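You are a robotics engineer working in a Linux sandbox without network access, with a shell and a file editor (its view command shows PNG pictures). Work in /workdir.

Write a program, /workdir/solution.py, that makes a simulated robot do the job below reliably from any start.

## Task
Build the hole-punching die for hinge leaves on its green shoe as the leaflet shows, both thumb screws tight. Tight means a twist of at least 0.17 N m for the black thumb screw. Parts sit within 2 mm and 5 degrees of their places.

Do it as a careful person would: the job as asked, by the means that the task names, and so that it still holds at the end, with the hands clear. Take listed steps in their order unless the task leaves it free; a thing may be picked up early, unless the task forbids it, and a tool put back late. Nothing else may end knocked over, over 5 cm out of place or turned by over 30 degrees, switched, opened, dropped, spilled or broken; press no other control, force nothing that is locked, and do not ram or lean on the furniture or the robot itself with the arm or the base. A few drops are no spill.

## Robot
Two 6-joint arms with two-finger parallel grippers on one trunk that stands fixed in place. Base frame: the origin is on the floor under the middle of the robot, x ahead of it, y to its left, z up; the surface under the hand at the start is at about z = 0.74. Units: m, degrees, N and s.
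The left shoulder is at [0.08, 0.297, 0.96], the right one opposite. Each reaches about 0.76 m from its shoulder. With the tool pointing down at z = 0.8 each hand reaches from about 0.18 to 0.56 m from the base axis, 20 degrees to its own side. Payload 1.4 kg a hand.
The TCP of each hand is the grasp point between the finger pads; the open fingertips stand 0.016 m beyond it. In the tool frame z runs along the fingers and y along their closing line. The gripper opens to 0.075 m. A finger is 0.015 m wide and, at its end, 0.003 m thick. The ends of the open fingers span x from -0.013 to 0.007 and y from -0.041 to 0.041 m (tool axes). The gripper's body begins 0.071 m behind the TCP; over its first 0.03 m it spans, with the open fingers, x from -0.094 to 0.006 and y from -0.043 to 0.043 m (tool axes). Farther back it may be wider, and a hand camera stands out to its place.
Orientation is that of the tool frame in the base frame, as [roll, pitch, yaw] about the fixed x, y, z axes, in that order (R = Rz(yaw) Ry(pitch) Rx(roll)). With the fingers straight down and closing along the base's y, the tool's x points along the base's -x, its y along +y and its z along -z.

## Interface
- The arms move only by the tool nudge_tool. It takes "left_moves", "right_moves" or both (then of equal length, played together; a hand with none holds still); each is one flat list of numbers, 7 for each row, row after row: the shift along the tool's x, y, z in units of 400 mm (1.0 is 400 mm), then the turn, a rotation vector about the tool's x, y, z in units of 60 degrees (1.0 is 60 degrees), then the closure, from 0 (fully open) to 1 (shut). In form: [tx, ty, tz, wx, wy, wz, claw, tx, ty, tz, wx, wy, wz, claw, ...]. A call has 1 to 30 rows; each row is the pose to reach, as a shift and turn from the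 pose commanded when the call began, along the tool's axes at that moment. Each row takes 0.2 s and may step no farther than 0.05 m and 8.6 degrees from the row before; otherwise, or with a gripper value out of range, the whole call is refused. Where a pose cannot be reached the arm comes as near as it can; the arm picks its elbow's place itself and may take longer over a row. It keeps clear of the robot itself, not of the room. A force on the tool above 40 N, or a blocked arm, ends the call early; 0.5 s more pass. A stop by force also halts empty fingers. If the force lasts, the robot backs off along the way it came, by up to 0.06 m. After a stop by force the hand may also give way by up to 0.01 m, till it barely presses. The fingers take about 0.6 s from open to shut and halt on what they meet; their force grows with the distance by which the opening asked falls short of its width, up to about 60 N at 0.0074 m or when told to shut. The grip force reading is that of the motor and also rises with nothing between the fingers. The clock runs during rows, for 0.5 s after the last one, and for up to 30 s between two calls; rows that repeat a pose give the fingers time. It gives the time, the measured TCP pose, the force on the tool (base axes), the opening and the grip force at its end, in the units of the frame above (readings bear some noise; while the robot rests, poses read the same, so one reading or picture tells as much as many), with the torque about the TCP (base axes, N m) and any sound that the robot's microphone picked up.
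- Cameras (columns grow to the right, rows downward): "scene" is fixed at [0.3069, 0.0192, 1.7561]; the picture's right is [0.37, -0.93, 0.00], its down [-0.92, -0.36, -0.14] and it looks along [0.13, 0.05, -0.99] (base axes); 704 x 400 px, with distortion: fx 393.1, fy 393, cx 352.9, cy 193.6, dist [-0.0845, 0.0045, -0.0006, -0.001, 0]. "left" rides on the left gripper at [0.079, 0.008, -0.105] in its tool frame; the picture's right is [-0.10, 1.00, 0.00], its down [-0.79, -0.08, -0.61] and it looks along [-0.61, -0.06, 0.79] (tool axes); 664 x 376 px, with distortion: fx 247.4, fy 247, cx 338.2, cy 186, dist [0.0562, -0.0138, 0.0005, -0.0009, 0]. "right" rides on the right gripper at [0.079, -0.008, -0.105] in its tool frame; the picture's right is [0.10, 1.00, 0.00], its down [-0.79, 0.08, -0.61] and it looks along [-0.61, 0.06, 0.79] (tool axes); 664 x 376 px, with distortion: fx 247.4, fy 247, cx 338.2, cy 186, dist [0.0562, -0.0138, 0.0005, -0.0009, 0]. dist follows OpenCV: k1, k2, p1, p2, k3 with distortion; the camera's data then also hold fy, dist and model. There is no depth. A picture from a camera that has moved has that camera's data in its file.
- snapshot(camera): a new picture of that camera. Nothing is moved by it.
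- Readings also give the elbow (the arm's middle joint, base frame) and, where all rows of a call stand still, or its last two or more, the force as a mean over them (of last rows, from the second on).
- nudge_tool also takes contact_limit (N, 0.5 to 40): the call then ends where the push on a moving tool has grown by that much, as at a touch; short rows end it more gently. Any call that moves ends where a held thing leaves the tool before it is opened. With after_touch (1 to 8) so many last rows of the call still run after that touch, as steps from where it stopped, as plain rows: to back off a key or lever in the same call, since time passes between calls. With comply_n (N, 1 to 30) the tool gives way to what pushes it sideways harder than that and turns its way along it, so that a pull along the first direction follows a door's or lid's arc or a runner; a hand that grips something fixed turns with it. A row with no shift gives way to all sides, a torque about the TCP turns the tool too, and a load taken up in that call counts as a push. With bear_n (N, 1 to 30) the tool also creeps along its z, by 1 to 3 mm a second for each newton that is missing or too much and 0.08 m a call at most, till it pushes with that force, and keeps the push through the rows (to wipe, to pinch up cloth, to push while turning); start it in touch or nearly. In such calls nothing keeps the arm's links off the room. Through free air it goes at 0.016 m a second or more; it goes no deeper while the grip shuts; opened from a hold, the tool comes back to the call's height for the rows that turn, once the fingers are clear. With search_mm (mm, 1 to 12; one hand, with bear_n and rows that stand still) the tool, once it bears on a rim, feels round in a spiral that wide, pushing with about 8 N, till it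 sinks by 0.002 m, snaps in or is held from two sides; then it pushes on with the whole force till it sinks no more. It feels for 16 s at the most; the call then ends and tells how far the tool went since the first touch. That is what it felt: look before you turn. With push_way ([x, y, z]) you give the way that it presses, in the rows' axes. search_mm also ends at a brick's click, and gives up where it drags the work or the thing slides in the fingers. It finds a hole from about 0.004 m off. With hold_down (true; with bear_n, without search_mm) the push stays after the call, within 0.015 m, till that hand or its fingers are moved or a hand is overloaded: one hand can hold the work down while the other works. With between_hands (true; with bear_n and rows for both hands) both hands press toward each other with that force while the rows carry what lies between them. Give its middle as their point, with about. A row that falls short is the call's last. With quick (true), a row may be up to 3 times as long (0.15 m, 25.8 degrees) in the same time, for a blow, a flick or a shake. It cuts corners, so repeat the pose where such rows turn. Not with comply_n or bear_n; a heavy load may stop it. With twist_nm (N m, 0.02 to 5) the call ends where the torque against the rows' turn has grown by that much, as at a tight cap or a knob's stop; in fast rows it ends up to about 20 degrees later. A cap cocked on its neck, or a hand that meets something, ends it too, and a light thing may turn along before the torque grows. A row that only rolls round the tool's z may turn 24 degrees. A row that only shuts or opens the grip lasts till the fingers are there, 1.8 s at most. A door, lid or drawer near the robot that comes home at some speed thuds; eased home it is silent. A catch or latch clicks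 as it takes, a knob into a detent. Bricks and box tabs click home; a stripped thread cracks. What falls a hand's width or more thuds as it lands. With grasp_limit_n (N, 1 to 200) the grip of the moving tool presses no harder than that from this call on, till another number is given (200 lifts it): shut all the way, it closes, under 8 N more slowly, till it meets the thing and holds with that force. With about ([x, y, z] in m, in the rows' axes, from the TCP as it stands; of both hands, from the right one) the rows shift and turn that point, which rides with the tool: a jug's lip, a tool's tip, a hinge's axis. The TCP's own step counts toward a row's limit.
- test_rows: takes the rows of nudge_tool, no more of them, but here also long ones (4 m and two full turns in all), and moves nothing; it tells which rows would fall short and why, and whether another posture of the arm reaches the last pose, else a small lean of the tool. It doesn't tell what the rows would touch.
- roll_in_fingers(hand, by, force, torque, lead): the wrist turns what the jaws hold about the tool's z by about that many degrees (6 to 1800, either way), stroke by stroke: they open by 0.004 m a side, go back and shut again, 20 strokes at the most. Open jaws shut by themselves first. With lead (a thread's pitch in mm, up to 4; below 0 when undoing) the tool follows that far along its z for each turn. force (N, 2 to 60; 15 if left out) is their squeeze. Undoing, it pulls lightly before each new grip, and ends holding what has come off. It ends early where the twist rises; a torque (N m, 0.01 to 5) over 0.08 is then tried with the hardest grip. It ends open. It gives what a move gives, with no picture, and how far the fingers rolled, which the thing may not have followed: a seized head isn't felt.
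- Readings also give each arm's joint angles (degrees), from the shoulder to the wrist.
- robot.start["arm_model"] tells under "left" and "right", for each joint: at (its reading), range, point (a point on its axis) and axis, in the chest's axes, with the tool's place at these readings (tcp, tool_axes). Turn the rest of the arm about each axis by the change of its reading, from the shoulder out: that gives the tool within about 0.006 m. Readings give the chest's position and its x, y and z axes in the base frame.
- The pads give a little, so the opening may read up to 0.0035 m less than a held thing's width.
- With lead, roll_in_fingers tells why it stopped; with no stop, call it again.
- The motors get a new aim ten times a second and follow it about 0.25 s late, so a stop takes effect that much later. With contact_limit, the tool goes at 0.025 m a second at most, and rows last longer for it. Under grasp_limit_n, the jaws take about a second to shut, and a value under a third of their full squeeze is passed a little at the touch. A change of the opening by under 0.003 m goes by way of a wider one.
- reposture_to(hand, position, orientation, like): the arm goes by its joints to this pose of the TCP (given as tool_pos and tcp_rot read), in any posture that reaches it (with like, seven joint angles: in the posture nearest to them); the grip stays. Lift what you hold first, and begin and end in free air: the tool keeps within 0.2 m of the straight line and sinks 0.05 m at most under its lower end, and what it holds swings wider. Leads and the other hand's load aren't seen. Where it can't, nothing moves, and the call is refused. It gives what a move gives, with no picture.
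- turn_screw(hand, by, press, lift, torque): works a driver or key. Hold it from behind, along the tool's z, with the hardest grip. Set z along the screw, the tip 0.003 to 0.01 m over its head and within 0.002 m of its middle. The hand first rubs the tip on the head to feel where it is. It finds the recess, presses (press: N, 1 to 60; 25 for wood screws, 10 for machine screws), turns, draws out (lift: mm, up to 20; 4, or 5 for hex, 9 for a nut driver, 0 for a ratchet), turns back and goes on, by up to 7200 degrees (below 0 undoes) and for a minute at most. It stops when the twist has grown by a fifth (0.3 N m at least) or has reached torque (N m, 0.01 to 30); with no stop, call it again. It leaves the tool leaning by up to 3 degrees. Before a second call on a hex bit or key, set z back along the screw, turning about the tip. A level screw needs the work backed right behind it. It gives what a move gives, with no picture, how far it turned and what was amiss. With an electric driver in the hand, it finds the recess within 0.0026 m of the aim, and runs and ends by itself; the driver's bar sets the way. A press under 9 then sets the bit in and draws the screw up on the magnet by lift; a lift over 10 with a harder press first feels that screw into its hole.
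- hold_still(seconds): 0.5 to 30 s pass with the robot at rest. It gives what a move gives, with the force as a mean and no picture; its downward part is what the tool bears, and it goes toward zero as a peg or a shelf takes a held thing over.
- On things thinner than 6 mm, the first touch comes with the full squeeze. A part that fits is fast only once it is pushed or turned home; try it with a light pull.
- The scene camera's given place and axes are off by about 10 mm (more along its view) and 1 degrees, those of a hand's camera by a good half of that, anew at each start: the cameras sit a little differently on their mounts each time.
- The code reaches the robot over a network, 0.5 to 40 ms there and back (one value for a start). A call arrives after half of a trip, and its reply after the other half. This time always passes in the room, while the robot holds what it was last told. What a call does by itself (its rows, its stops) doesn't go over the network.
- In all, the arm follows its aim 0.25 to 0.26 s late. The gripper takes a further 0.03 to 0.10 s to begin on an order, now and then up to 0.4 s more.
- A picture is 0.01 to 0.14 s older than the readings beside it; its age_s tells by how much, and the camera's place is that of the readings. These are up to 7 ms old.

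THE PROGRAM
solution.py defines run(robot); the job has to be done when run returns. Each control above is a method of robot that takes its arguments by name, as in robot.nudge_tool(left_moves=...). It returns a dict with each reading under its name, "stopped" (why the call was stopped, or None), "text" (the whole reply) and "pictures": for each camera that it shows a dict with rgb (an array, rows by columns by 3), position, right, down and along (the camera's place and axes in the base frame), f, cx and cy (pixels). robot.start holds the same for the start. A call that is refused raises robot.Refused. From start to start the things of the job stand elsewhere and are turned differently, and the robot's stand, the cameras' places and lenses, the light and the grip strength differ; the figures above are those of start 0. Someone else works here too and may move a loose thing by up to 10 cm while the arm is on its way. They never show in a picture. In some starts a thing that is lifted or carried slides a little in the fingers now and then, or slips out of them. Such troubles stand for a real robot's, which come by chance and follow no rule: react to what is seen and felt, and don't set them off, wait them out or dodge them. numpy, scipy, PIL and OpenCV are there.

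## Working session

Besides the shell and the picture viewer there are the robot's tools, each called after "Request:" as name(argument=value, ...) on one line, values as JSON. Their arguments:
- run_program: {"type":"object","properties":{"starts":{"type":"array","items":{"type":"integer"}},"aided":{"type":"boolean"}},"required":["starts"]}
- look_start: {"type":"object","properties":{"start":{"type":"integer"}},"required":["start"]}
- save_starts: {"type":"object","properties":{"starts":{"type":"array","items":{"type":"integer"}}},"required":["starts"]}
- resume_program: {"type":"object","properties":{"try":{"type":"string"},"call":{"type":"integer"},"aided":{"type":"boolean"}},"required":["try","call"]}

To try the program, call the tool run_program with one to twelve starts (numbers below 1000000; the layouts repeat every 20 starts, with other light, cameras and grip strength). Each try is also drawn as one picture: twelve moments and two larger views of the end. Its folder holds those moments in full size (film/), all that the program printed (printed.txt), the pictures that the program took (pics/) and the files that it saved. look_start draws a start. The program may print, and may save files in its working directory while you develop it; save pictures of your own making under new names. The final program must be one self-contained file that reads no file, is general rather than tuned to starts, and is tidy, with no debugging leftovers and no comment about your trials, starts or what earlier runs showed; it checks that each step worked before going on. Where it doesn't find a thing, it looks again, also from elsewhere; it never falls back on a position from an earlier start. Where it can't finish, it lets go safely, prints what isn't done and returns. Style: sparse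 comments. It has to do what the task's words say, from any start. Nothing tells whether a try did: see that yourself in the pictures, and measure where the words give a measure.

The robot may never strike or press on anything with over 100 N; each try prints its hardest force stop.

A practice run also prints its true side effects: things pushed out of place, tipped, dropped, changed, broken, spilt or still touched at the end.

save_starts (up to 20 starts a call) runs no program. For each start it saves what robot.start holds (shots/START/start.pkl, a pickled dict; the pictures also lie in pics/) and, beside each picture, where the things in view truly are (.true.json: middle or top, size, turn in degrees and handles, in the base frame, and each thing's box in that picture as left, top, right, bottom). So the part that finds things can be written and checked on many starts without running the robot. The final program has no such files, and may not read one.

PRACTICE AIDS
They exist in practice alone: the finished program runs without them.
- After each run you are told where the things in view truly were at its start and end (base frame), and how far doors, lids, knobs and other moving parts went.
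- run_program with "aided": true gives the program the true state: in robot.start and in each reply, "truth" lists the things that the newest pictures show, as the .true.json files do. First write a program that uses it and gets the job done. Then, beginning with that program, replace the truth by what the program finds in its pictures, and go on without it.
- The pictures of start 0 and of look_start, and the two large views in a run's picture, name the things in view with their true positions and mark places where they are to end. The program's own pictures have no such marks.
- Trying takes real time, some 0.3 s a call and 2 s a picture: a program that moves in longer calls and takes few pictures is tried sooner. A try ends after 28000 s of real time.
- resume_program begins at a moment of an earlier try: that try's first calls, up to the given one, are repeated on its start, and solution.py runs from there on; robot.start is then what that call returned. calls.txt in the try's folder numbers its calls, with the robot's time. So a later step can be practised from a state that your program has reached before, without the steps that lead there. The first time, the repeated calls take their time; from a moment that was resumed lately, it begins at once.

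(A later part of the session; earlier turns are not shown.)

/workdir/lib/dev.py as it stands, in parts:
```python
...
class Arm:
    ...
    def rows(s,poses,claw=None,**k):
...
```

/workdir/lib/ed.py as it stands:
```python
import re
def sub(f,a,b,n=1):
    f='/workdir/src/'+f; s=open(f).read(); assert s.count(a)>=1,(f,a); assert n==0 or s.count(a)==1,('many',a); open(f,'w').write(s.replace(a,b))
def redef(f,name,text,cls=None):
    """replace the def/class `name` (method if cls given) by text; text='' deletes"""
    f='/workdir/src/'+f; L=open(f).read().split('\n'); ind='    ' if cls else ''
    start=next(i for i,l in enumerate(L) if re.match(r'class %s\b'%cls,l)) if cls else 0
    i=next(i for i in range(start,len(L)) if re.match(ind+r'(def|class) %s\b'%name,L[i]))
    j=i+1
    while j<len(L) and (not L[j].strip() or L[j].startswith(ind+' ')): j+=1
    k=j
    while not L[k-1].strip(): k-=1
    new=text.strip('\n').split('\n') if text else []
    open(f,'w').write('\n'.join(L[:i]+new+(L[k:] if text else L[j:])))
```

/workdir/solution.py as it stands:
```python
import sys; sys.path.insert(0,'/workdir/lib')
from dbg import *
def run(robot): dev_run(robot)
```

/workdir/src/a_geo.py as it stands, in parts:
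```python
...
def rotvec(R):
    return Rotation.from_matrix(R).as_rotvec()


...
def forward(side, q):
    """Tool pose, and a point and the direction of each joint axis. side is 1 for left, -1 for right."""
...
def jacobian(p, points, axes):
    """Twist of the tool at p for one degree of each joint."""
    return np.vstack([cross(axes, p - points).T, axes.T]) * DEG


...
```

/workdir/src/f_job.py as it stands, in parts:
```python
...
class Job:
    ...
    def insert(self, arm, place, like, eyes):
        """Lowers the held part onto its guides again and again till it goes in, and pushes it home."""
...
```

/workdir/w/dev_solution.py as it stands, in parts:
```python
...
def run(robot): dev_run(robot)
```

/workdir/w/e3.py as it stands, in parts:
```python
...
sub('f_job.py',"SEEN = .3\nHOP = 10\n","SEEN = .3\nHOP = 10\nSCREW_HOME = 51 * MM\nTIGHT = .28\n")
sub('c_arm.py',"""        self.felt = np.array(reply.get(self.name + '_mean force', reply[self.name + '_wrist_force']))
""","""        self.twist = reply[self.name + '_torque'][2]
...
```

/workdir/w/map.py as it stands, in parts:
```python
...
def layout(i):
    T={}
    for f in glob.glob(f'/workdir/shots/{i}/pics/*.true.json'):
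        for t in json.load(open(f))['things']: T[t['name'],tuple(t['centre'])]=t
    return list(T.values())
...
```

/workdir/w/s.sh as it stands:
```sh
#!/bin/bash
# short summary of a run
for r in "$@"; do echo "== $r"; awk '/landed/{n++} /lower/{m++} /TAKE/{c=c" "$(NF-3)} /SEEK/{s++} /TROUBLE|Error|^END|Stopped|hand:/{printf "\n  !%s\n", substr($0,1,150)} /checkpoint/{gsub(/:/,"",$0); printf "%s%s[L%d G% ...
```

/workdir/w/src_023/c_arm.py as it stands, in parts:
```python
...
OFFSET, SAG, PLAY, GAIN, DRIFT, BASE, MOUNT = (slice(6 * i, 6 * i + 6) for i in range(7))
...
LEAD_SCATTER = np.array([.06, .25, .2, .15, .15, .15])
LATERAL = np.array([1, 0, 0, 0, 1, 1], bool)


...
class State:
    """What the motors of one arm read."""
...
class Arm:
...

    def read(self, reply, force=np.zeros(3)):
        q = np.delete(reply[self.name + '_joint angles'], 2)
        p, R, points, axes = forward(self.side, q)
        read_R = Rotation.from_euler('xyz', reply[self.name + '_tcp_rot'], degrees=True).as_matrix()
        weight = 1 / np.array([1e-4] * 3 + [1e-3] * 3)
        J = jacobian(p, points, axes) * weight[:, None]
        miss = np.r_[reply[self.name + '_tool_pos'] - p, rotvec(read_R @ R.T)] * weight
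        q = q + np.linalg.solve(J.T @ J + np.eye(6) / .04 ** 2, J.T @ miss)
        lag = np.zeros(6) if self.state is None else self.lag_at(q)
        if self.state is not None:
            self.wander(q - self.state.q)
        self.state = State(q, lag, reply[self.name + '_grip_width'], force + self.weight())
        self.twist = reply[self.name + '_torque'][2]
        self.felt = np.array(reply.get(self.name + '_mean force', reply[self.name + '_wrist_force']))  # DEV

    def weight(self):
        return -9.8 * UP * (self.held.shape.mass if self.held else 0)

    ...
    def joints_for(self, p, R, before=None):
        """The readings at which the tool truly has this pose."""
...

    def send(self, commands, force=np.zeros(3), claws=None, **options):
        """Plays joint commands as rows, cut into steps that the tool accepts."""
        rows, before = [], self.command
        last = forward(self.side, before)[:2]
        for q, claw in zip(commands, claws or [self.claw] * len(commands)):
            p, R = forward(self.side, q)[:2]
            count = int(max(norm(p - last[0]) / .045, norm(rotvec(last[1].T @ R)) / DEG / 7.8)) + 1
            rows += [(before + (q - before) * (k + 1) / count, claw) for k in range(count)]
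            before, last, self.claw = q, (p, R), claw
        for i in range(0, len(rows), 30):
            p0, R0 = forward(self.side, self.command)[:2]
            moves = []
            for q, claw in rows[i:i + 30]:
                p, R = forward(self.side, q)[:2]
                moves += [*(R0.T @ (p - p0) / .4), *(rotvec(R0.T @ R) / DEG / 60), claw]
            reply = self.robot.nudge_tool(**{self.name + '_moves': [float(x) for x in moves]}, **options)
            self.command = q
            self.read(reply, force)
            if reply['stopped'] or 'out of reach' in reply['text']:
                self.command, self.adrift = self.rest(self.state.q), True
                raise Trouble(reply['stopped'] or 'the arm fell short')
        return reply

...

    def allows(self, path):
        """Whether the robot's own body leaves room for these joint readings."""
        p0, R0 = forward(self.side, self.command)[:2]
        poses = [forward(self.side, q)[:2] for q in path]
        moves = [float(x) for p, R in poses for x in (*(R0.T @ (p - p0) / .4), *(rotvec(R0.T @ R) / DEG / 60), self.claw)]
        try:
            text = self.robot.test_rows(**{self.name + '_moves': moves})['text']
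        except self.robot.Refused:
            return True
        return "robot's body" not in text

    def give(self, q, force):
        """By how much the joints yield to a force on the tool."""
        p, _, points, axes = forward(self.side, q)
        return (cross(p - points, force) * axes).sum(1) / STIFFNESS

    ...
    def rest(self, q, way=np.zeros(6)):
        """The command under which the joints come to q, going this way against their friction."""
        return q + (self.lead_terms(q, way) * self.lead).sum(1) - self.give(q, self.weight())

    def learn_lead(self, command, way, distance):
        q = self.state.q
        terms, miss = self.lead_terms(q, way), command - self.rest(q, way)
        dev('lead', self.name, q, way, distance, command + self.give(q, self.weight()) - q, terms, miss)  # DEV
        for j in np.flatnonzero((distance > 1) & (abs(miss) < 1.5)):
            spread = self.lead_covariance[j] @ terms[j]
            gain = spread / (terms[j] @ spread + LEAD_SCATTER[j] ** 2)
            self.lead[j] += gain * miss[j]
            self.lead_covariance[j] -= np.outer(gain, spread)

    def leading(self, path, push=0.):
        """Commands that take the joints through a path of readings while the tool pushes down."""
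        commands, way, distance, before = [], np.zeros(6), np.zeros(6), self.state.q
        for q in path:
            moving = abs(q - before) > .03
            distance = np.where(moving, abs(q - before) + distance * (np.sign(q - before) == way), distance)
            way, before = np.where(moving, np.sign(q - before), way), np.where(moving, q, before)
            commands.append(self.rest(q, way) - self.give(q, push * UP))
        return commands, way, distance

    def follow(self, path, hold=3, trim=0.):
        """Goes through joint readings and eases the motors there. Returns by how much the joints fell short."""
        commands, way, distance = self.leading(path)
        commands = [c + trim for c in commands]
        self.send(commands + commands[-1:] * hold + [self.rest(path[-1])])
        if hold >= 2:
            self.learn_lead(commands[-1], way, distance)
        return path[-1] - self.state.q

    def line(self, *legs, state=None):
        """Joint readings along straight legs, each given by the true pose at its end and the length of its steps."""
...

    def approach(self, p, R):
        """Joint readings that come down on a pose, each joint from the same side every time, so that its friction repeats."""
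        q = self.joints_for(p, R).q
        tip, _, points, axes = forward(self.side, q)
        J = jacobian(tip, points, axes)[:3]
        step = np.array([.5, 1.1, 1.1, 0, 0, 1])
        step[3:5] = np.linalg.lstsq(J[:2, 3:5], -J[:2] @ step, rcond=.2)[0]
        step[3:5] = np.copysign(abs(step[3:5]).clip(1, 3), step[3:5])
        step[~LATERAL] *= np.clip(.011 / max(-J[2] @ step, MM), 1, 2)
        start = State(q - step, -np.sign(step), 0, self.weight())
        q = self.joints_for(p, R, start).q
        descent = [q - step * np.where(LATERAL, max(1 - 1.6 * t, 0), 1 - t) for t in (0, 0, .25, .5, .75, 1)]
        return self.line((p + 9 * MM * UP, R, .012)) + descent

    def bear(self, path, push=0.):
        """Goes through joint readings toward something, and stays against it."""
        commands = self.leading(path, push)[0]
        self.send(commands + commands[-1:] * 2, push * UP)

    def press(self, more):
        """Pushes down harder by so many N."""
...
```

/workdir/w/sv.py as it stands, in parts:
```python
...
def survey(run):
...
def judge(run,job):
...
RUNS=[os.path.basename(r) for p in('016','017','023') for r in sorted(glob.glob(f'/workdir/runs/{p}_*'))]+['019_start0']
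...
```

```bash
cd /workdir; cat runs/027_start4/solution.py; for r in 027_start5 027_start7 026_start1 026_start4 026_start5 026_start7; do cat runs/$r/out.txt; done; cat runs/026_start4/solution.py
```

```text
import sys; sys.path.insert(0,'/workdir/lib')
from dbg import *
def approach(self,p,R,ts,lateral,scale,rise=.011,early=1.6):
    q = self.joints_for(p, R).q
    tip, _, points, axes = forward(self.side, q)
    J = jacobian(tip, points, axes)[:3]
    step = np.array([.5, 1.1, 1.1, 0, 0, 1])*scale
    step[3:5] = np.linalg.lstsq(J[:2, 3:5], -J[:2] @ step, rcond=.2)[0]
    step[3:5] = np.copysign(abs(step[3:5]).clip(1, 6), step[3:5])
    step[~LATERAL] *= np.clip(rise / max(-J[2] @ step, MM), 1, 2)
    start = State(q - step, -np.sign(step), 0, self.weight())
    q = self.joints_for(p, R, start).q
    lateral=np.array(lateral,bool)
    descent = [q - step * np.where(lateral, max(1 - early * t, 0), 1 - t) for t in ts]
    return self.line((p + 9 * MM * UP, R, .012)) + descent
L0=[1,0,0,0,1,1]; L1=[1,0,1,1,1,1]
N=[0]*6
V=[dict(ts=(0,0,0,*np.arange(1,7)/6),lateral=L0,scale=1.8),
   dict(ts=(0,0,0,*np.arange(1,7)/6),lateral=N,scale=1.8),
   dict(ts=(0,0,0,*np.arange(1,7)/6),lateral=N,scale=np.array([3,1.5,1.5,1,1,1.5])),
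   dict(ts=(0,0,0,*np.arange(1,7)/6),lateral=L0,scale=np.array([3,1.5,1.5,1,1,1.5]),early=1.2),
   dict(ts=(0,0,0,*np.arange(1,7)/6),lateral=N,scale=np.array([-2.4,1.8,1.8,1,1,1.5])),
   dict(ts=(0,0,*np.arange(1,6)/5),lateral=N,scale=np.array([2.4,1.8,1.8,1,1,1.5]))]
def run(robot):
    np.set_printoptions(formatter={'float':lambda x:'%5.1f'%x})
    pil=min([t['centre'] for t in robot.start['truth'] if t['name']=='guide pillar'],key=lambda c:c[1]); sh=np.array([pil[0]-.03,pil[1]-.295,.762])
    robot=Log(robot)
    with Quiet():
        w=World(); A=[Arm(robot,w,'left'),Arm(robot,w,'right')]
        for a in A: a.reposture(a.joints_for(*mirrored(a,PARK)).q)
        arm=A[int(sh[1]<0)]
        p=sh+[-.02,0,.016]; d=p-arm.shoulder
        R=tool_axes(bearing(d),np.clip((norm(d[:2])-.46)*400,0,40))
        arm.set_opening(0)
        arm.follow(between([arm.state.q,arm.joints_for(p+.07*UP,R).q]),2)
        arm.follow(arm.line((p+.03*UP,R,.01)),2)
        arm.bear(arm.line((p-.02*UP,R,.005))); arm.ease()
        p=arm.tool()[0]; print(p*1000,arm.state.q)
        out=unit(d*[1,1,0]); frame=np.array([out,cross(UP,out),UP]); res=[[] for v in V]
        for i in range(10):
            for k,v in enumerate(V):
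                aim=p+w.random.normal(size=3)*[1.3*MM,1.3*MM,0]
                arm.bear(approach(arm,aim-2.5*MM*UP,R,**v))
                res[k].append(frame@(arm.tool()[0]-aim)/MM)
                if (i+k)%2: arm.ease()
        for k,r in enumerate(res):
            r=np.array(r); print(k,'mean',r.mean(0),'sd',r.std(0),'tan',r[:,1])
        arm.follow(arm.line((p+.05*UP,R,.01)),2)
[383.4 -77.0 775.6] [ 34.7  47.9  83.8  48.3  90.1   0.2]
0 mean [ -1.2   0.6  -0.1] sd [  0.6   1.0   0.2] tan [  0.2  -0.3   0.3  -0.5   2.8   0.0  -0.3   0.2   2.1   1.2]
1 mean [ -1.5   1.2  -0.1] sd [  0.4   0.5   0.2] tan [  0.7   1.5   1.9   1.0   1.1   0.7   1.9   1.0   1.3   0.5]
2 mean [ -0.5   0.6   0.0] sd [  0.3   1.0   0.1] tan [  0.1  -0.1  -0.4   0.2  -0.5   2.2   2.5   0.4   0.4   1.5]
3 mean [ -0.9   0.4  -0.1] sd [  0.5   0.6   0.2] tan [ -0.3  -0.1  -0.4  -0.2   1.3  -0.1   0.7   1.0   0.9   0.6]
4 mean [ -0.9   0.2  -0.1] sd [  0.5   0.8   0.2] tan [ -1.2  -0.4   0.9   0.4  -0.0   0.2   0.5  -1.1   1.2   1.4]
5 mean [ -1.0   0.8  -0.1] sd [  0.3   0.6   0.1] tan [  0.6   0.3   0.3   0.7   2.0   0.0   0.1   1.6   0.5   1.5]
[436.6  23.3 774.5] [ 36.3  63.0  54.4  59.5  90.1  -0.0]
0 mean [  4.2   0.8   1.5] sd [  1.0   0.7   0.9] tan [  0.2  -0.1   0.2   1.3  -0.1   0.6   1.4   2.2   1.0   1.0]
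1 mean [  3.2   1.2   1.0] sd [  1.4   0.8   0.8] tan [  0.6   1.9  -0.0   1.5   1.7   1.8   0.2   2.3   1.8   0.4]
2 mean [  3.5   0.7   1.2] sd [  1.2   1.1   1.0] tan [  0.6   1.5  -0.9   2.3   0.2   2.1   0.2  -0.9   1.2   0.2]
3 mean [  2.9   0.7   0.8] sd [  2.1   0.9   0.9] tan [  1.4   0.3  -0.2   0.6   1.5   1.7  -0.4  -0.6   0.7   2.1]
4 mean [  3.4  -0.3   1.1] sd [  0.9   0.9   0.8] tan [  0.3  -0.9  -1.9  -1.6   0.5   0.9  -0.5   0.6  -0.3  -0.1]
5 mean [  3.5   0.8   1.5] sd [  0.8   1.1   0.7] tan [ -0.1  -1.4   1.7   1.7   0.4   0.7   2.5  -0.3   1.6   1.5]
[483.4  74.9 776.5] [ 28.1  59.1  61.0  51.1  90.1   0.0]
0 mean [ -0.9  -0.8  -0.7] sd [  0.6   0.8   0.3] rad [  0.2  -0.5  -0.1  -0.9  -1.3  -1.3  -1.4  -2.1  -0.8  -1.1]
1 mean [ -1.7  -0.7  -0.8] sd [  0.6   1.1   0.2] rad [ -1.2  -1.4  -3.2  -1.0  -1.8  -1.6  -2.3  -1.3  -2.1  -1.1]
2 mean [ -1.1  -0.8  -0.6] sd [  1.6   1.0   0.2] rad [  1.4  -0.9   0.4  -2.2   0.5  -0.9  -1.4  -2.1  -4.6  -1.4]
3 mean [ -0.2  -0.4  -0.7] sd [  0.8   0.9   0.2] rad [ -0.9   1.0   0.6  -0.5   0.3  -0.1  -0.0  -0.3  -1.9   0.3]
4 mean [ -0.6  -0.6  -0.7] sd [  0.5   1.0   0.2] rad [ -0.8  -1.3  -0.6   0.2  -0.1   0.2  -1.0  -0.8  -0.9  -0.6]
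[535.1 -75.7 780.1] [ 25.2  52.2  75.5  25.3  90.0  -0.1]
0 mean [  0.0  -0.3  -0.7] sd [  0.9   0.8   0.3] rad [  1.0  -0.4   0.4   0.6   0.2  -0.5   0.2  -2.4   0.5   1.0]
1 mean [ -0.1  -0.5  -0.8] sd [  0.4   0.5   0.2] rad [  0.6  -0.2   0.1  -0.4   0.4   0.4   0.1  -0.5  -0.8  -0.3]
2 mean [ -0.5   0.6  -0.7] sd [  1.2   0.8   0.3] rad [  1.5   1.0  -1.8   0.2  -0.6  -1.5   0.6  -0.5  -2.2  -1.8]
3 mean [  1.0   0.1  -0.8] sd [  0.7   0.9   0.3] rad [  0.9   1.7   0.6   0.6  -0.0   2.1   1.9   1.5   0.1   0.4]
4 mean [  0.1   0.3  -0.6] sd [  0.6   1.0   0.2] rad [ -0.8   0.2   0.5   0.8  -0.7   0.8   0.4   0.4  -0.2  -0.6]
[384.1 -75.9 775.7] [ 34.7  48.0  83.5  48.3  90.2   0.1]
0 mean [ -1.9   0.2  -0.3] sd [  0.5   0.5   0.1] rad [ -1.6  -2.4  -2.2  -1.9  -2.5  -1.9  -0.6  -2.0  -2.1  -1.5]
1 mean [ -1.1   0.1  -0.2] sd [  0.8   0.9   0.1] rad [ -0.2  -0.0  -0.9  -1.3  -3.0  -0.9  -1.5  -0.5  -1.3  -1.1]
2 mean [ -1.5   0.8  -0.2] sd [  1.0   0.6   0.2] rad [ -1.3  -1.3  -2.8  -1.4  -1.0   0.3  -0.1  -2.7  -2.6  -1.9]
3 mean [ -0.3   0.7  -0.3] sd [  0.9   0.9   0.2] rad [  0.5  -2.1  -1.1  -0.5   0.9   0.9  -0.7   0.4  -0.1  -1.1]
4 mean [ -1.1   0.6  -0.1] sd [  0.4   0.8   0.1] rad [ -1.0  -0.9  -0.7  -1.2  -0.9  -1.6  -1.9  -0.8  -0.6  -1.5]
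[434.7  24.2 774.7] [ 36.6  63.4  53.6  60.6  90.1   0.2]
0 mean [ -0.8   0.0  -0.8] sd [  0.8   1.1   0.2] rad [ -0.8  -1.5   0.5   0.2  -1.2  -1.2  -0.3  -0.2  -1.9  -1.9]
1 mean [ -0.3  -0.2  -0.7] sd [  1.5   1.4   0.2] rad [  1.4   0.7   0.5  -4.0  -0.3  -2.2   0.2   0.4   0.3  -0.1]
2 mean [ -0.3  -0.0  -0.5] sd [  1.5   1.4   0.2] rad [ -0.2   0.4   0.7  -1.5   0.6  -1.7  -0.3   0.6  -3.5   1.7]
3 mean [  0.8   0.5  -0.9] sd [  1.1   0.9   0.3] rad [ -1.1   1.3   1.7   1.4   0.9  -0.5   1.8  -0.8   2.0   0.8]
4 mean [ -0.0   0.1  -0.6] sd [  0.6   1.1   0.2] rad [  0.4  -1.1   0.6   0.5   0.1   0.6  -0.1  -0.7   0.3  -0.7]
import sys; sys.path.insert(0,'/workdir/lib')
from dbg import *
def approach(self,p,R,ts,lateral,scale,rise=.011,early=1.6):
    q = self.joints_for(p, R).q
    tip, _, points, axes = forward(self.side, q)
    J = jacobian(tip, points, axes)[:3]
    step = np.array([.5, 1.1, 1.1, 0, 0, 1])*scale
    step[3:5] = np.linalg.lstsq(J[:2, 3:5], -J[:2] @ step, rcond=.2)[0]
    step[3:5] = np.copysign(abs(step[3:5]).clip(1, 3*scale), step[3:5])
    step[~LATERAL] *= np.clip(rise / max(-J[2] @ step, MM), 1, 2)
    start = State(q - step, -np.sign(step), 0, self.weight())
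    q = self.joints_for(p, R, start).q
    lateral=np.array(lateral,bool)
    descent = [q - step * np.where(lateral, max(1 - early * t, 0), 1 - t) for t in ts]
    return self.line((p + 9 * MM * UP, R, .012)) + descent
L0=[1,0,0,0,1,1]; L1=[1,0,1,1,1,1]
V=[dict(ts=(0,0,.25,.5,.75,1),lateral=L0,scale=1),
   dict(ts=(0,0,0,*np.arange(1,9)/8),lateral=L0,scale=1),
   dict(ts=(0,0,0,.5,1),lateral=L0,scale=1),
   dict(ts=(0,0,0,.25,.5,.5,.6,.75,.9,1),lateral=L1,scale=1.3,early=2),
   dict(ts=(0,0,0,*np.arange(1,7)/6),lateral=L0,scale=1.8)]
def run(robot):
    np.set_printoptions(formatter={'float':lambda x:'%5.1f'%x})
    pil=min([t['centre'] for t in robot.start['truth'] if t['name']=='guide pillar'],key=lambda c:c[1]); sh=np.array([pil[0]-.03,pil[1]-.295,.762])
    robot=Log(robot)
    with Quiet():
        w=World(); A=[Arm(robot,w,'left'),Arm(robot,w,'right')]
        for a in A: a.reposture(a.joints_for(*mirrored(a,PARK)).q)
        arm=A[int(sh[1]<0)]
        p=sh+[-.02,0,.016]; d=p-arm.shoulder
        R=tool_axes(bearing(d),np.clip((norm(d[:2])-.46)*400,0,40))
        arm.set_opening(0)
        arm.follow(between([arm.state.q,arm.joints_for(p+.07*UP,R).q]),2)
        arm.follow(arm.line((p+.03*UP,R,.01)),2)
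        arm.bear(arm.line((p-.02*UP,R,.005))); arm.ease()
        p=arm.tool()[0]; print(p*1000,arm.state.q)
        out=unit(d*[1,1,0]); frame=np.array([out,cross(UP,out),UP]); res=[[] for v in V]
        for i in range(10):
            for k,v in enumerate(V):
                aim=p+w.random.normal(size=3)*[1.3*MM,1.3*MM,0]
                arm.bear(approach(arm,aim-2.5*MM*UP,R,**v))
                res[k].append(frame@(arm.tool()[0]-aim)/MM)
                if (i+k)%2: arm.ease()
        for k,r in enumerate(res):
            r=np.array(r); print(k,'mean',r.mean(0),'sd',r.std(0),'rad',r[:,0])
        arm.follow(arm.line((p+.05*UP,R,.01)),2)
```

```bash
cd /workdir; ls runs/022_start5 runs/022_start5/film; cat runs/022_start5/printed.txt | head -20; tail -3 runs/022_start5/calls.txt; w/s.sh 022_start5 022_start4 023_start1 023_start19; grep -h stroke runs/022_start5/out.txt runs/023_start19/out.txt runs/023_start1/out.txt | head -70
```

```text
runs/022_start5:
calls.txt
ck_131.pkl
ck_155.pkl
ck_183.pkl
ck_208.pkl
ck_231.pkl
ck_254.pkl
ck_284.pkl
ck_313.pkl
ck_342.pkl
ck_365.pkl
ck_388.pkl
ck_412.pkl
ck_440.pkl
ck_464.pkl
ck_494.pkl
ck_517.pkl
ck_541.pkl
ck_584.pkl
film
film.png
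log.pkl
out.txt
pics
printed.txt
solution.py

runs/022_start5/film:
00_0s.png
01_37s.png
02_107s.png
03_164s.png
04_278s.png
05_389s.png
06_599s.png
07_835s.png
08_1032s.png
09_1209s.png
10_1494s.png
11_1659s.png
794 1656.8 s nudge_tool
795 1656.8 s snapshot
796 1658.8 s nudge_tool
== 022_start5
survey[L0 G0 S15] dowel[L1 G2 0.94] dowel[L2 G1 2.32] dieP[L1 G1 2.96] bush[L1 G1 2.73] bush[L1 G1 2.95] bush[L2 G3 6.61] pillar[L2 G2 0.53] pillar[L3 G1 2.56] spring[L1 G2 1.05] spring[L1 G1 2.33] punchP[L1 G1 3.15] punch[L2 G1 4.87] punch[L1 G2 5.95] punch[L2 G1 6.26] topP[L1 G1 1.58] screw[L1 G2 2.08] screw[L2 G4 3.82 S2] 
  !END t=1659 cpu=160
== 022_start4
survey[L0 G0 S4] dowel[L3 G2 3.28] dowel[L2 G1 6.00] dieP[L2 G1 5.89] bush[L2 G1 4.92] 
  !TypeError: can't multiply sequence by non-int of type 'numpy.bool'
  !END t=314 cpu=53
== 023_start1
survey[L0 G0 S1] dowel[L5 G1 0.78] dowel[L6 G2 1.23] dieP[L10 G1 11.73] bush[L14 G1 3.84] bush[L2 G1 5.37] bush[L3 G1 5.34] pillar[L1 G1 0.51] pillar[L3 G2 1.21] spring[L1 G1 1.56] spring[L1 G2 1.99] 
  ! 706 TROUBLE the arm fell short
  ! 709 TROUBLE there is no place for the punch plate in the hand
  ! 709 TROUBLE there is no place for the punch plate in the hand
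  ! 709 TROUBLE there is no place for the punch plate in the hand
  ! 709 TROUBLE there is no place for the punch plate in the hand
  ! 709 TROUBLE there is no place for the punch plate in the hand
  ! 709 TROUBLE there is no place for the punch plate in the hand
  ! 709 TROUBLE there is no place for the punch plate in the hand
  ! 709 TROUBLE there is no place for the punch plate in the hand
  ! 709 TROUBLE there is no place for the punch plate in the hand
  !Stopped: there is no place for the punch plate in the hand. Not done: the punch plate at 0 mm, the punch at 0 mm, the punch at 26 mm, the punch at -26
  !The right hand: there is no place for the punch plate in the hand.
  !END t=734 cpu=93 real=1701
== 023_start19
survey[L0 G0 S16] dowel[L4 G1 0.77] dowel[L3 G1 1.12] dieP[L5 G1 7.80] bush[L2 G1 3.00] bush[L3 G1 4.99] 
  ! 867 TROUBLE the bush is not where it should be
bush[L2 G10 13.70 3.85 4.23 3.43 S17] 
  ! 975 TROUBLE stopped in row 8 (left hand): the held thing left the tool; the commanded pose is now the measured one
  ! 975 TROUBLE the pillar is not where it should be
pillar[L1 G3 0.42 1.37 S1] pillar[L2 G3 0.78] spring[L1 G1 1.05] 
  !1137 TROUBLE stopped in row 10 (left hand): the held thing left the tool; the commanded pose is now the measured one
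  !1137 TROUBLE the spring is not where it should be
spring[L1 G4 1.29 13.78 S1] punchP[L2 G1 8.03] punch[L1 G1 4.04] punch[L2 G1 4.06] punch[L5 G1 5.92] topP[L1 G2 4.16] screw[L2 G1 1.85] screw[L1 G1 1.88] 
  !1734 TROUBLE the screw is not where it should be
screw[L0 G1] 
  !2088 TROUBLE it is not to be seen
  !2371 TROUBLE it is not to be seen
  !2600 TROUBLE it is not to be seen
  !2874 TROUBLE it is not to be seen
  !3101 TROUBLE it is not to be seen
  !3324 TROUBLE it is not to be seen
  !3554 TROUBLE it is not to be seen
  !3776 TROUBLE it is not to be seen
  !4002 TROUBLE it is not to be seen
  !4230 TROUBLE it is not to be seen
  !Stopped: it is not to be seen. Not done: the screw at 46 mm, tightening the screw at -46 mm.
  !END t=4238 cpu=606 real=6757
1532    stroke [-0.6 46.0 55.3] 0.04 [ 4.5 -3.1  2.4]
1548    stroke [-0.7 46.0 55.0] 0.08 [ 4.5 -3.0  2.2]
1564    stroke [-0.9 45.9 54.5] 0.05 [ 4.5 -2.8  2.8]
1581    stroke [-1.1 45.9 54.3] 0.06 [ 4.0 -2.5  2.3]
1597    stroke [-1.1 46.0 53.9] 0.11 [ 4.2 -2.8  2.0]
1613    stroke [-1.1 46.0 53.5] 0.06 [ 4.5 -2.6  2.8]
1629    stroke [-1.0 46.0 53.0] 0.04 [ 4.3 -2.9  2.3]
1645    stroke [-1.0 45.9 52.4] 0.09 [ 3.9 -3.2  2.6]
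1661    stroke [-1.1 45.9 52.2] 0.06 [ 4.4 -2.7  2.4]
1677    stroke [-1.2 46.0 51.8] 0.07 [ 4.0 -2.8  2.9]
1694    stroke [-1.2 46.2 51.4] 0.09 [ 4.3 -2.5  2.3]
1710    stroke [-1.3 46.3 51.0] 0.08 [ 4.4 -2.9  2.5]
1726    stroke [-1.5 46.3 50.9] 0.29 [ 5.1 -0.3  2.3]
```

```bash
cd /workdir; ls w/sv_*; cat w/sv.py; python - <<'E'
import sys; sys.path.insert(0,'w')
from map import *
for i in (7,17): 
    for t in layout(i): print({k:v for k,v in t.items() if k not in('box',)})
print([len(layout(i)) for i in range(20)])
E
```

```text
w/sv_016_start1.pkl
w/sv_016_start12.pkl
w/sv_016_start17.pkl
w/sv_016_start7.pkl
w/sv_017_start20.pkl
w/sv_017_start22.pkl
w/sv_017_start23.pkl
w/sv_017_start25.pkl
w/sv_017_start29.pkl
w/sv_017_start31.pkl
w/sv_017_start33.pkl
w/sv_017_start36.pkl
w/sv_017_start38.pkl
w/sv_017_start39.pkl
w/sv_019_start0.pkl
w/sv_021_start5.pkl
w/sv_023_start1.pkl
w/sv_023_start13.pkl
w/sv_023_start18.pkl
w/sv_023_start19.pkl
w/sv_023_start4.pkl
w/sv_023_start7.pkl
# offline replay of the first survey stage
import sys; sys.path.insert(0,'/workdir/w')
from map import *
import io,contextlib
def pictures(run):
    log=pickle.load(open(f'/workdir/runs/{run}/log.pkl','rb'))
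    class Rb: start=log[0][2]
    job=Job(Rb); A={a.name:a for a in job.arms}; V={n:[] for n in A}
    notes=[k['view'] for n,k,r in log if n=='note' and 'view' in k][:12]
    for n,k,r in log[1:]:
        if n in('nudge_tool','reposture_to'):
            for s in A:
                if s+'_moves' in k or k.get('hand')==s: A[s].read(r)
        if n=='snapshot' and k['camera'] in A and len(V[k['camera']])<6:
            a=A[k['camera']]
            if 'pictures' in r: pic=r['pictures'][a.name]
            else:
                v=min([v for v in notes if v['side']==a.name],key=lambda v:norm(v['tool'][0]-a.tool()[0])+.1*norm(v['tool'][1]-a.tool()[1]))
                pic=dict(rgb=v['rgb'],f=v['focal'][0],fy=v['focal'][1],cx=v['centre'][0],cy=v['centre'][1],dist=v['dist'])
            V[a.name].append(View(pic,a))
        if all(len(v)==6 for v in V.values()): break
    return job,V
def survey(run):
    f=f'/workdir/w/sv_{run}.pkl'
    if not os.path.exists(f):
        job,V=pictures(run); pickle.dump({n:[(v.rgb,v.focal,v.centre,v.dist,v.state.q,v.state.lag,v.state.opening) for v in V[n]] for n in V},open(f,'wb'))
    D=pickle.load(open(f,'rb'))
    class Rb: start=pickle.load(open('/workdir/shots/0/start.pkl','rb'))
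    job=Job(Rb); views=[]
    for a in job.arms:
        own=[]
        for rgb,fo,c,d,q,lag,op in D[a.name]:
            a.state=State(q,lag,op,np.zeros(3)); own.append(View(dict(rgb=rgb,f=fo[0],fy=fo[1],cx=c[0],cy=c[1],dist=d),a))
        a.calibrate_mount(own); views+=own
    views=sorted(views, key=lambda view: -colour_match('shoe', view.image[:int(view.gripper_row):4, ::4]).sum())
    job.sweep=lambda shift:views; job.seek=lambda *a:None
    for a in job.arms: a.reposture=lambda q:None
    job.survey(); return job,views
def judge(run,job):
    T=layout(int(run.split('start')[1])%20); pil=min([t['centre'] for t in T if t['name']=='guide pillar'],key=lambda c:c[1])
    sh=np.array([pil[0]-.03,pil[1]-.295,.762]); o=run[4:]
    fix=lambda p:(p-job.shoe.p)@job.shoe.R+sh
    for k in ('rack','tray','leaflet'): o+=' %s%s'%(k[0],((fix(job.world.all(k)[0].p)-sh)[:2]*1000).round().astype(int))
    left=list(T)
    for b in job.loose():
        m=fix(b.point(*b.shape.centre)); t=[t for t in left if NAMES[t['name']]==b.kind and norm(m-t['centre'])<.012]
        if t:
            left.remove(t[0])
            if norm(m-t[0]['centre'])>.005 or abs(lean(b.R[:,2])-t[0]['tilt'])>5: o+=' ~%s%s%.0f'%(b.kind,((m-t[0]['centre'])*1000).round(),lean(b.R[:,2])-t[0]['tilt'])
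        else: o+=' +%s%s'%(b.kind,m.round(2)) if not (b.kind=='screw' and len(job.world.all('screw'))>sum(NAMES[t['name']]=='screw' for t in T) and not any(NAMES[t['name']]=='screw' and norm(m-t['centre'])<.05 for t in T)) else ' (screw)'
    o+=''.join(' -%s%s'%(NAMES[t['name']],t['centre'][:2]) for t in left)+' traces %d'%len(job.traces)
    return o
RUNS=[os.path.basename(r) for p in('016','017','023') for r in sorted(glob.glob(f'/workdir/runs/{p}_*'))]+['019_start0']
def one(run):
    t=time.time()
    try:
        job,views=survey(run); return judge(run,job)+' %.0fs'%(time.time()-t)
    except Exception as e: return run+' '+repr(e)
if __name__=='__main__':
    with multiprocessing.Pool(2) as P:
        for o in P.imap(one,sys.argv[1:] or RUNS): print(o,flush=True)
{'name': 'guide pillar', 'centre': [0.485, 0.38, 0.794], 'size': [0.012, 0.012, 0.092], 'yaw': -90.0, 'tilt': 0, 'foot_top_z': [0.748, 0.84]}
{'name': 'dowel', 'centre': [0.485, 0.27, 0.766], 'size': [0.008, 0.008, 0.036], 'yaw': -90.0, 'tilt': 0, 'foot_top_z': [0.748, 0.784]}
{'name': 'red die spring', 'centre': [0.331, -0.075, 0.763], 'size': [0.023, 0.023, 0.046], 'yaw': 151.0, 'tilt': 0, 'foot_top_z': [0.74, 0.786]}
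{'name': 'guide pillar', 'centre': [0.485, 0.32, 0.794], 'size': [0.012, 0.012, 0.092], 'yaw': -90.0, 'tilt': 0, 'foot_top_z': [0.748, 0.84]}
{'name': 'dowel', 'centre': [0.485, 0.225, 0.766], 'size': [0.008, 0.008, 0.036], 'yaw': -90.0, 'tilt': 0, 'foot_top_z': [0.748, 0.784]}
{'name': 'red die spring', 'centre': [0.558, 0.074, 0.763], 'size': [0.023, 0.023, 0.046], 'yaw': -164.0, 'tilt': 0, 'foot_top_z': [0.74, 0.786]}
{'name': 'black die plate', 'centre': [0.37, -0.245, 0.763], 'size': [0.114, 0.04, 0.01], 'yaw': -90.0, 'tilt': 0, 'foot_top_z': [0.758, 0.768]}
{'name': 'gold die bush', 'centre': [0.269, -0.27, 0.749], 'size': [0.014, 0.014, 0.019], 'yaw': -157.0, 'tilt': 0, 'foot_top_z': [0.74, 0.759]}
{'name': 'hole punch', 'centre': [0.256, 0.305, 0.76], 'size': [0.012, 0.012, 0.041], 'yaw': -60.0, 'tilt': 0, 'foot_top_z': [0.74, 0.781]}
{'name': 'gold die bush', 'centre': [0.279, 0.129, 0.749], 'size': [0.014, 0.014, 0.019], 'yaw': 82.0, 'tilt': 0, 'foot_top_z': [0.74, 0.759]}
{'name': 'hole punch', 'centre': [0.323, 0.141, 0.76], 'size': [0.012, 0.012, 0.041], 'yaw': 178.0, 'tilt': 0, 'foot_top_z': [0.74, 0.781]}
{'name': 'gold die bush', 'centre': [0.393, 0.083, 0.749], 'size': [0.014, 0.014, 0.019], 'yaw': -36.0, 'tilt': 0, 'foot_top_z': [0.74, 0.759]}
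{'name': 'hole punch', 'centre': [0.319, -0.023, 0.76], 'size': [0.012, 0.012, 0.041], 'yaw': 173.0, 'tilt': 0, 'foot_top_z': [0.74, 0.781]}
{'name': 'silver punch plate', 'centre': [0.442, -0.243, 0.763], 'size': [0.174, 0.042, 0.01], 'yaw': -100.0, 'tilt': 0, 'foot_top_z': [0.758, 0.768]}
{'name': 'blue top plate', 'centre': [0.579, -0.141, 0.752], 'size': [0.174, 0.042, 0.015], 'yaw': -81.0, 'tilt': 13, 'foot_top_z': [0.74, 0.764]}
{'name': 'black thumb screw', 'centre': [0.502, 0.108, 0.764], 'size': [0.025, 0.025, 0.039], 'yaw': -140.0, 'tilt': 0, 'foot_top_z': [0.745, 0.784]}
{'name': 'guide pillar', 'centre': [0.535, 0.43, 0.794], 'size': [0.012, 0.012, 0.092], 'yaw': -90.0, 'tilt': 0, 'foot_top_z': [0.748, 0.84]}
{'name': 'dowel', 'centre': [0.535, 0.32, 0.766], 'size': [0.008, 0.008, 0.036], 'yaw': -90.0, 'tilt': 0, 'foot_top_z': [0.748, 0.784]}
{'name': 'red die spring', 'centre': [0.363, 0.091, 0.763], 'size': [0.023, 0.023, 0.046], 'yaw': -158.0, 'tilt': 0, 'foot_top_z': [0.74, 0.786]}
{'name': 'guide pillar', 'centre': [0.535, 0.37, 0.794], 'size': [0.012, 0.012, 0.092], 'yaw': -90.0, 'tilt': 0, 'foot_top_z': [0.748, 0.84]}
{'name': 'dowel', 'centre': [0.535, 0.275, 0.766], 'size': [0.008, 0.008, 0.036], 'yaw': -90.0, 'tilt': 0, 'foot_top_z': [0.748, 0.784]}
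{'name': 'red die spring', 'centre': [0.364, 0.272, 0.763], 'size': [0.023, 0.023, 0.046], 'yaw': -26.0, 'tilt': 0, 'foot_top_z': [0.74, 0.786]}
{'name': 'black die plate', 'centre': [0.44, -0.169, 0.763], 'size': [0.114, 0.04, 0.01], 'yaw': -91.0, 'tilt': 0, 'foot_top_z': [0.758, 0.768]}
{'name': 'gold die bush', 'centre': [0.351, 0.035, 0.749], 'size': [0.014, 0.014, 0.019], 'yaw': -174.0, 'tilt': 0, 'foot_top_z': [0.74, 0.759]}
{'name': 'hole punch', 'centre': [0.634, 0.251, 0.76], 'size': [0.012, 0.012, 0.041], 'yaw': 140.0, 'tilt': 0, 'foot_top_z': [0.74, 0.781]}
{'name': 'gold die bush', 'centre': [0.428, 0.008, 0.749], 'size': [0.014, 0.014, 0.019], 'yaw': 1.0, 'tilt': 0, 'foot_top_z': [0.74, 0.759]}
{'name': 'hole punch', 'centre': [0.738, 0.294, 0.76], 'size': [0.012, 0.012, 0.041], 'yaw': 108.0, 'tilt': 0, 'foot_top_z': [0.74, 0.781]}
{'name': 'gold die bush', 'centre': [0.335, -0.16, 0.749], 'size': [0.014, 0.014, 0.019], 'yaw': -176.0, 'tilt': 0, 'foot_top_z': [0.74, 0.759]}
{'name': 'hole punch', 'centre': [0.632, 0.363, 0.76], 'size': [0.012, 0.012, 0.041], 'yaw': 151.0, 'tilt': 0, 'foot_top_z': [0.74, 0.781]}
{'name': 'silver punch plate', 'centre': [0.514, -0.186, 0.763], 'size': [0.174, 0.042, 0.01], 'yaw': -90.0, 'tilt': 0, 'foot_top_z': [0.758, 0.768]}
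{'name': 'blue top plate', 'centre': [0.628, -0.183, 0.753], 'size': [0.174, 0.042, 0.015], 'yaw': 87.0, 'tilt': 12, 'foot_top_z': [0.74, 0.765]}
{'name': 'black thumb screw', 'centre': [0.37, 0.178, 0.759], 'size': [0.025, 0.025, 0.039], 'yaw': 10.0, 'tilt': 0, 'foot_top_z': [0.74, 0.779]}
[16, 16, 16, 16, 16, 16, 16, 16, 16, 16, 16, 16, 16, 16, 16, 16, 16, 16, 16, 16]
```

```bash
cd /workdir; mkdir -p w/worlds; cat > w/mkworlds.py <<'E'
import sys; sys.path.insert(0,'/workdir/w')
from sv import *
def one2(run):
    job,views=survey(run); T=layout(int(run.split('start')[1])%20); pil=min([t['centre'] for t in T if t['name']=='guide pillar'],key=lambda c:c[1])
    sh=np.array([pil[0]-.03,pil[1]-.295,.762]); fix=lambda p:(p-job.shoe.p)@job.shoe.R+sh
    pickle.dump([(b.kind,fix(b.p),job.shoe.R.T@b.R) for b in job.world.bodies],open(f'/workdir/w/worlds/{run}.pkl','wb'))
    return judge(run,job)
if __name__=='__main__':
    import multiprocessing
    with multiprocessing.Pool(2) as P:
        for o in P.imap(one2,RUNS): print(o,flush=True)
E
nohup python w/mkworlds.py > w/o1.txt 2>&1 &
sleep 3; cp -r src w/src_027
python - <<'E'
import sys; sys.path.insert(0,'/workdir/lib')
from ed import *
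f='c_arm.py'
sub(f,"def read(self, reply, force=np.zeros(3)):","def read(self, reply, force=np.zeros(3), via=None):")
sub(f,"else self.lag_at(q)","else self.lag_at(q, via)")
redef(f,'lag_at','''
    def lag_at(self, q, via):
        """Where each joint stands in its backlash, from -1 to 1, once it has gone to q, last turning back at via."""
        lag, before = self.state.lag, self.state.q
        for after in (q,) if via is None else (via, q):
            lag, before = np.clip(lag + (after - before) / np.maximum(self.errors[PLAY], .03), -1, 1), after
        return lag
''','Arm')
sub(f,"def send(self, commands, force=np.zeros(3), claws=None, **options):","def send(self, commands, force=np.zeros(3), via=None, **options):")
sub(f,"for q, claw in zip(commands, claws or [self.claw] * len(commands)):","for q in commands:")
sub(f,"rows += [(before + (q - before) * (k + 1) / count, claw) for k in range(count)]","rows += [before + (q - before) * (k + 1) / count for k in range(count)]")
sub(f,"before, last, self.claw = q, (p, R), claw","before, last = q, (p, R)")
sub(f,"""            p0, R0 = forward(self.side, self.command)[:2]
            moves = []
            for q, claw in rows[i:i + 30]:
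                p, R = forward(self.side, q)[:2]
                moves += [*(R0.T @ (p - p0) / .4), *(rotvec(R0.T @ R) / DEG / 60), claw]
            reply = self.robot.nudge_tool(**{self.name + '_moves': [float(x) for x in moves]}, **options)
            self.command = q
            self.read(reply, force)
""","""            reply = self.robot.nudge_tool(**self.moves(rows[i:i + 30]), **options)
            self.command = rows[i:i + 30][-1]
            self.read(reply, force, via if i + 30 >= len(rows) else None)
""")
sub(f,"""    def send(self,""","""    def moves(self, rows):
        p0, R0 = forward(self.side, self.command)[:2]
        poses = [forward(self.side, q)[:2] for q in rows]
        return {self.name + '_moves': [float(x) for p, R in poses
                                       for x in (*(R0.T @ (p - p0) / .4), *(rotvec(R0.T @ R) / DEG / 60), self.claw)]}

    def send(self,""")
redef(f,'allows','''
    def allows(self, path):
        """Whether the robot's own body leaves room for these joint readings."""
        try:
            return "robot's body" not in self.robot.test_rows(**self.moves(path))['text']
        except self.robot.Refused:
            return True
''','Arm')
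redef(f,'leading','''
    def leading(self, path, push=0.):
        """Commands that take the joints through a path while the tool pushes down, and each joint's last stretch."""
        commands, stretch, before = [], np.zeros(6), self.state.q
        for q in path:
            step = (q - before) * (abs(q - before) > .03)
            stretch, before = step + stretch * (step * stretch >= 0), before + step
            commands.append(self.rest(q, np.sign(stretch)) - self.give(q, push * UP))
        return commands, stretch

    def turning_point(self, path, stretch):
        return np.where(abs(stretch) > .5, path[-1] - stretch, self.state.q)
''','Arm')
redef(f,'follow','''
    def follow(self, path, hold=3, trim=0.):
        """Goes through joint readings and eases the motors there. Returns by how much the joints fell short."""
        commands, stretch = self.leading(path)
        commands = [c + trim for c in commands]
        self.send(commands + commands[-1:] * hold + [self.rest(path[-1])], via=self.turning_point(path, stretch))
        if hold >= 2:
            self.learn_lead(commands[-1], stretch)
        return path[-1] - self.state.q
''','Arm')
sub(f,"""    def learn_lead(self, command, way, distance):
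        q = self.state.q
""","""    def learn_lead(self, command, stretch):
        q, way = self.state.q, np.sign(stretch)
""")
sub(f,"""        dev('lead', self.name, q, way, distance, command + self.give(q, self.weight()) - q, terms, miss)  # DEV
        for j in np.flatnonzero((distance > 1) &""","""        for j in np.flatnonzero((abs(stretch) > 1) &""")
redef(f,'approach','''
    def approach(self, p, R):
        """Joint readings that come down on a pose, each joint from the same side every time, so that its friction repeats."""
        tip, _, points, axes = forward(self.side, self.joints_for(p, R).q)
        J = jacobian(tip, points, axes)[:3]
        step = np.array([.9, 2, 2, 0, 0, 1.8])
        step[3:5] = np.linalg.lstsq(J[:2, 3:5], -J[:2] @ step, rcond=.2)[0]
        step[3:5] = np.copysign(abs(step[3:5]).clip(1, 6), step[3:5])
        q = self.joints_for(p, R, State(self.joints_for(p, R).q - step, -np.sign(step), 0, self.weight())).q
        return self.line((p + 12 * MM * UP, R, .012)) + [q - step * t for t in (1, 1, *np.linspace(1, 0, 7))]
''','Arm')
redef(f,'bear','''
    def bear(self, path, push=0.):
        """Goes through joint readings toward something, and stays against it."""
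        commands, stretch = self.leading(path, push)
        self.send(commands + commands[-1:] * 2, push * UP, self.turning_point(path, stretch))
''','Arm')
sub(f,"LATERAL = np.array([1, 0, 0, 0, 1, 1], bool)\n","")
E
grep -n "claws\|LATERAL" src/*.py
```

```text
(no output)
```

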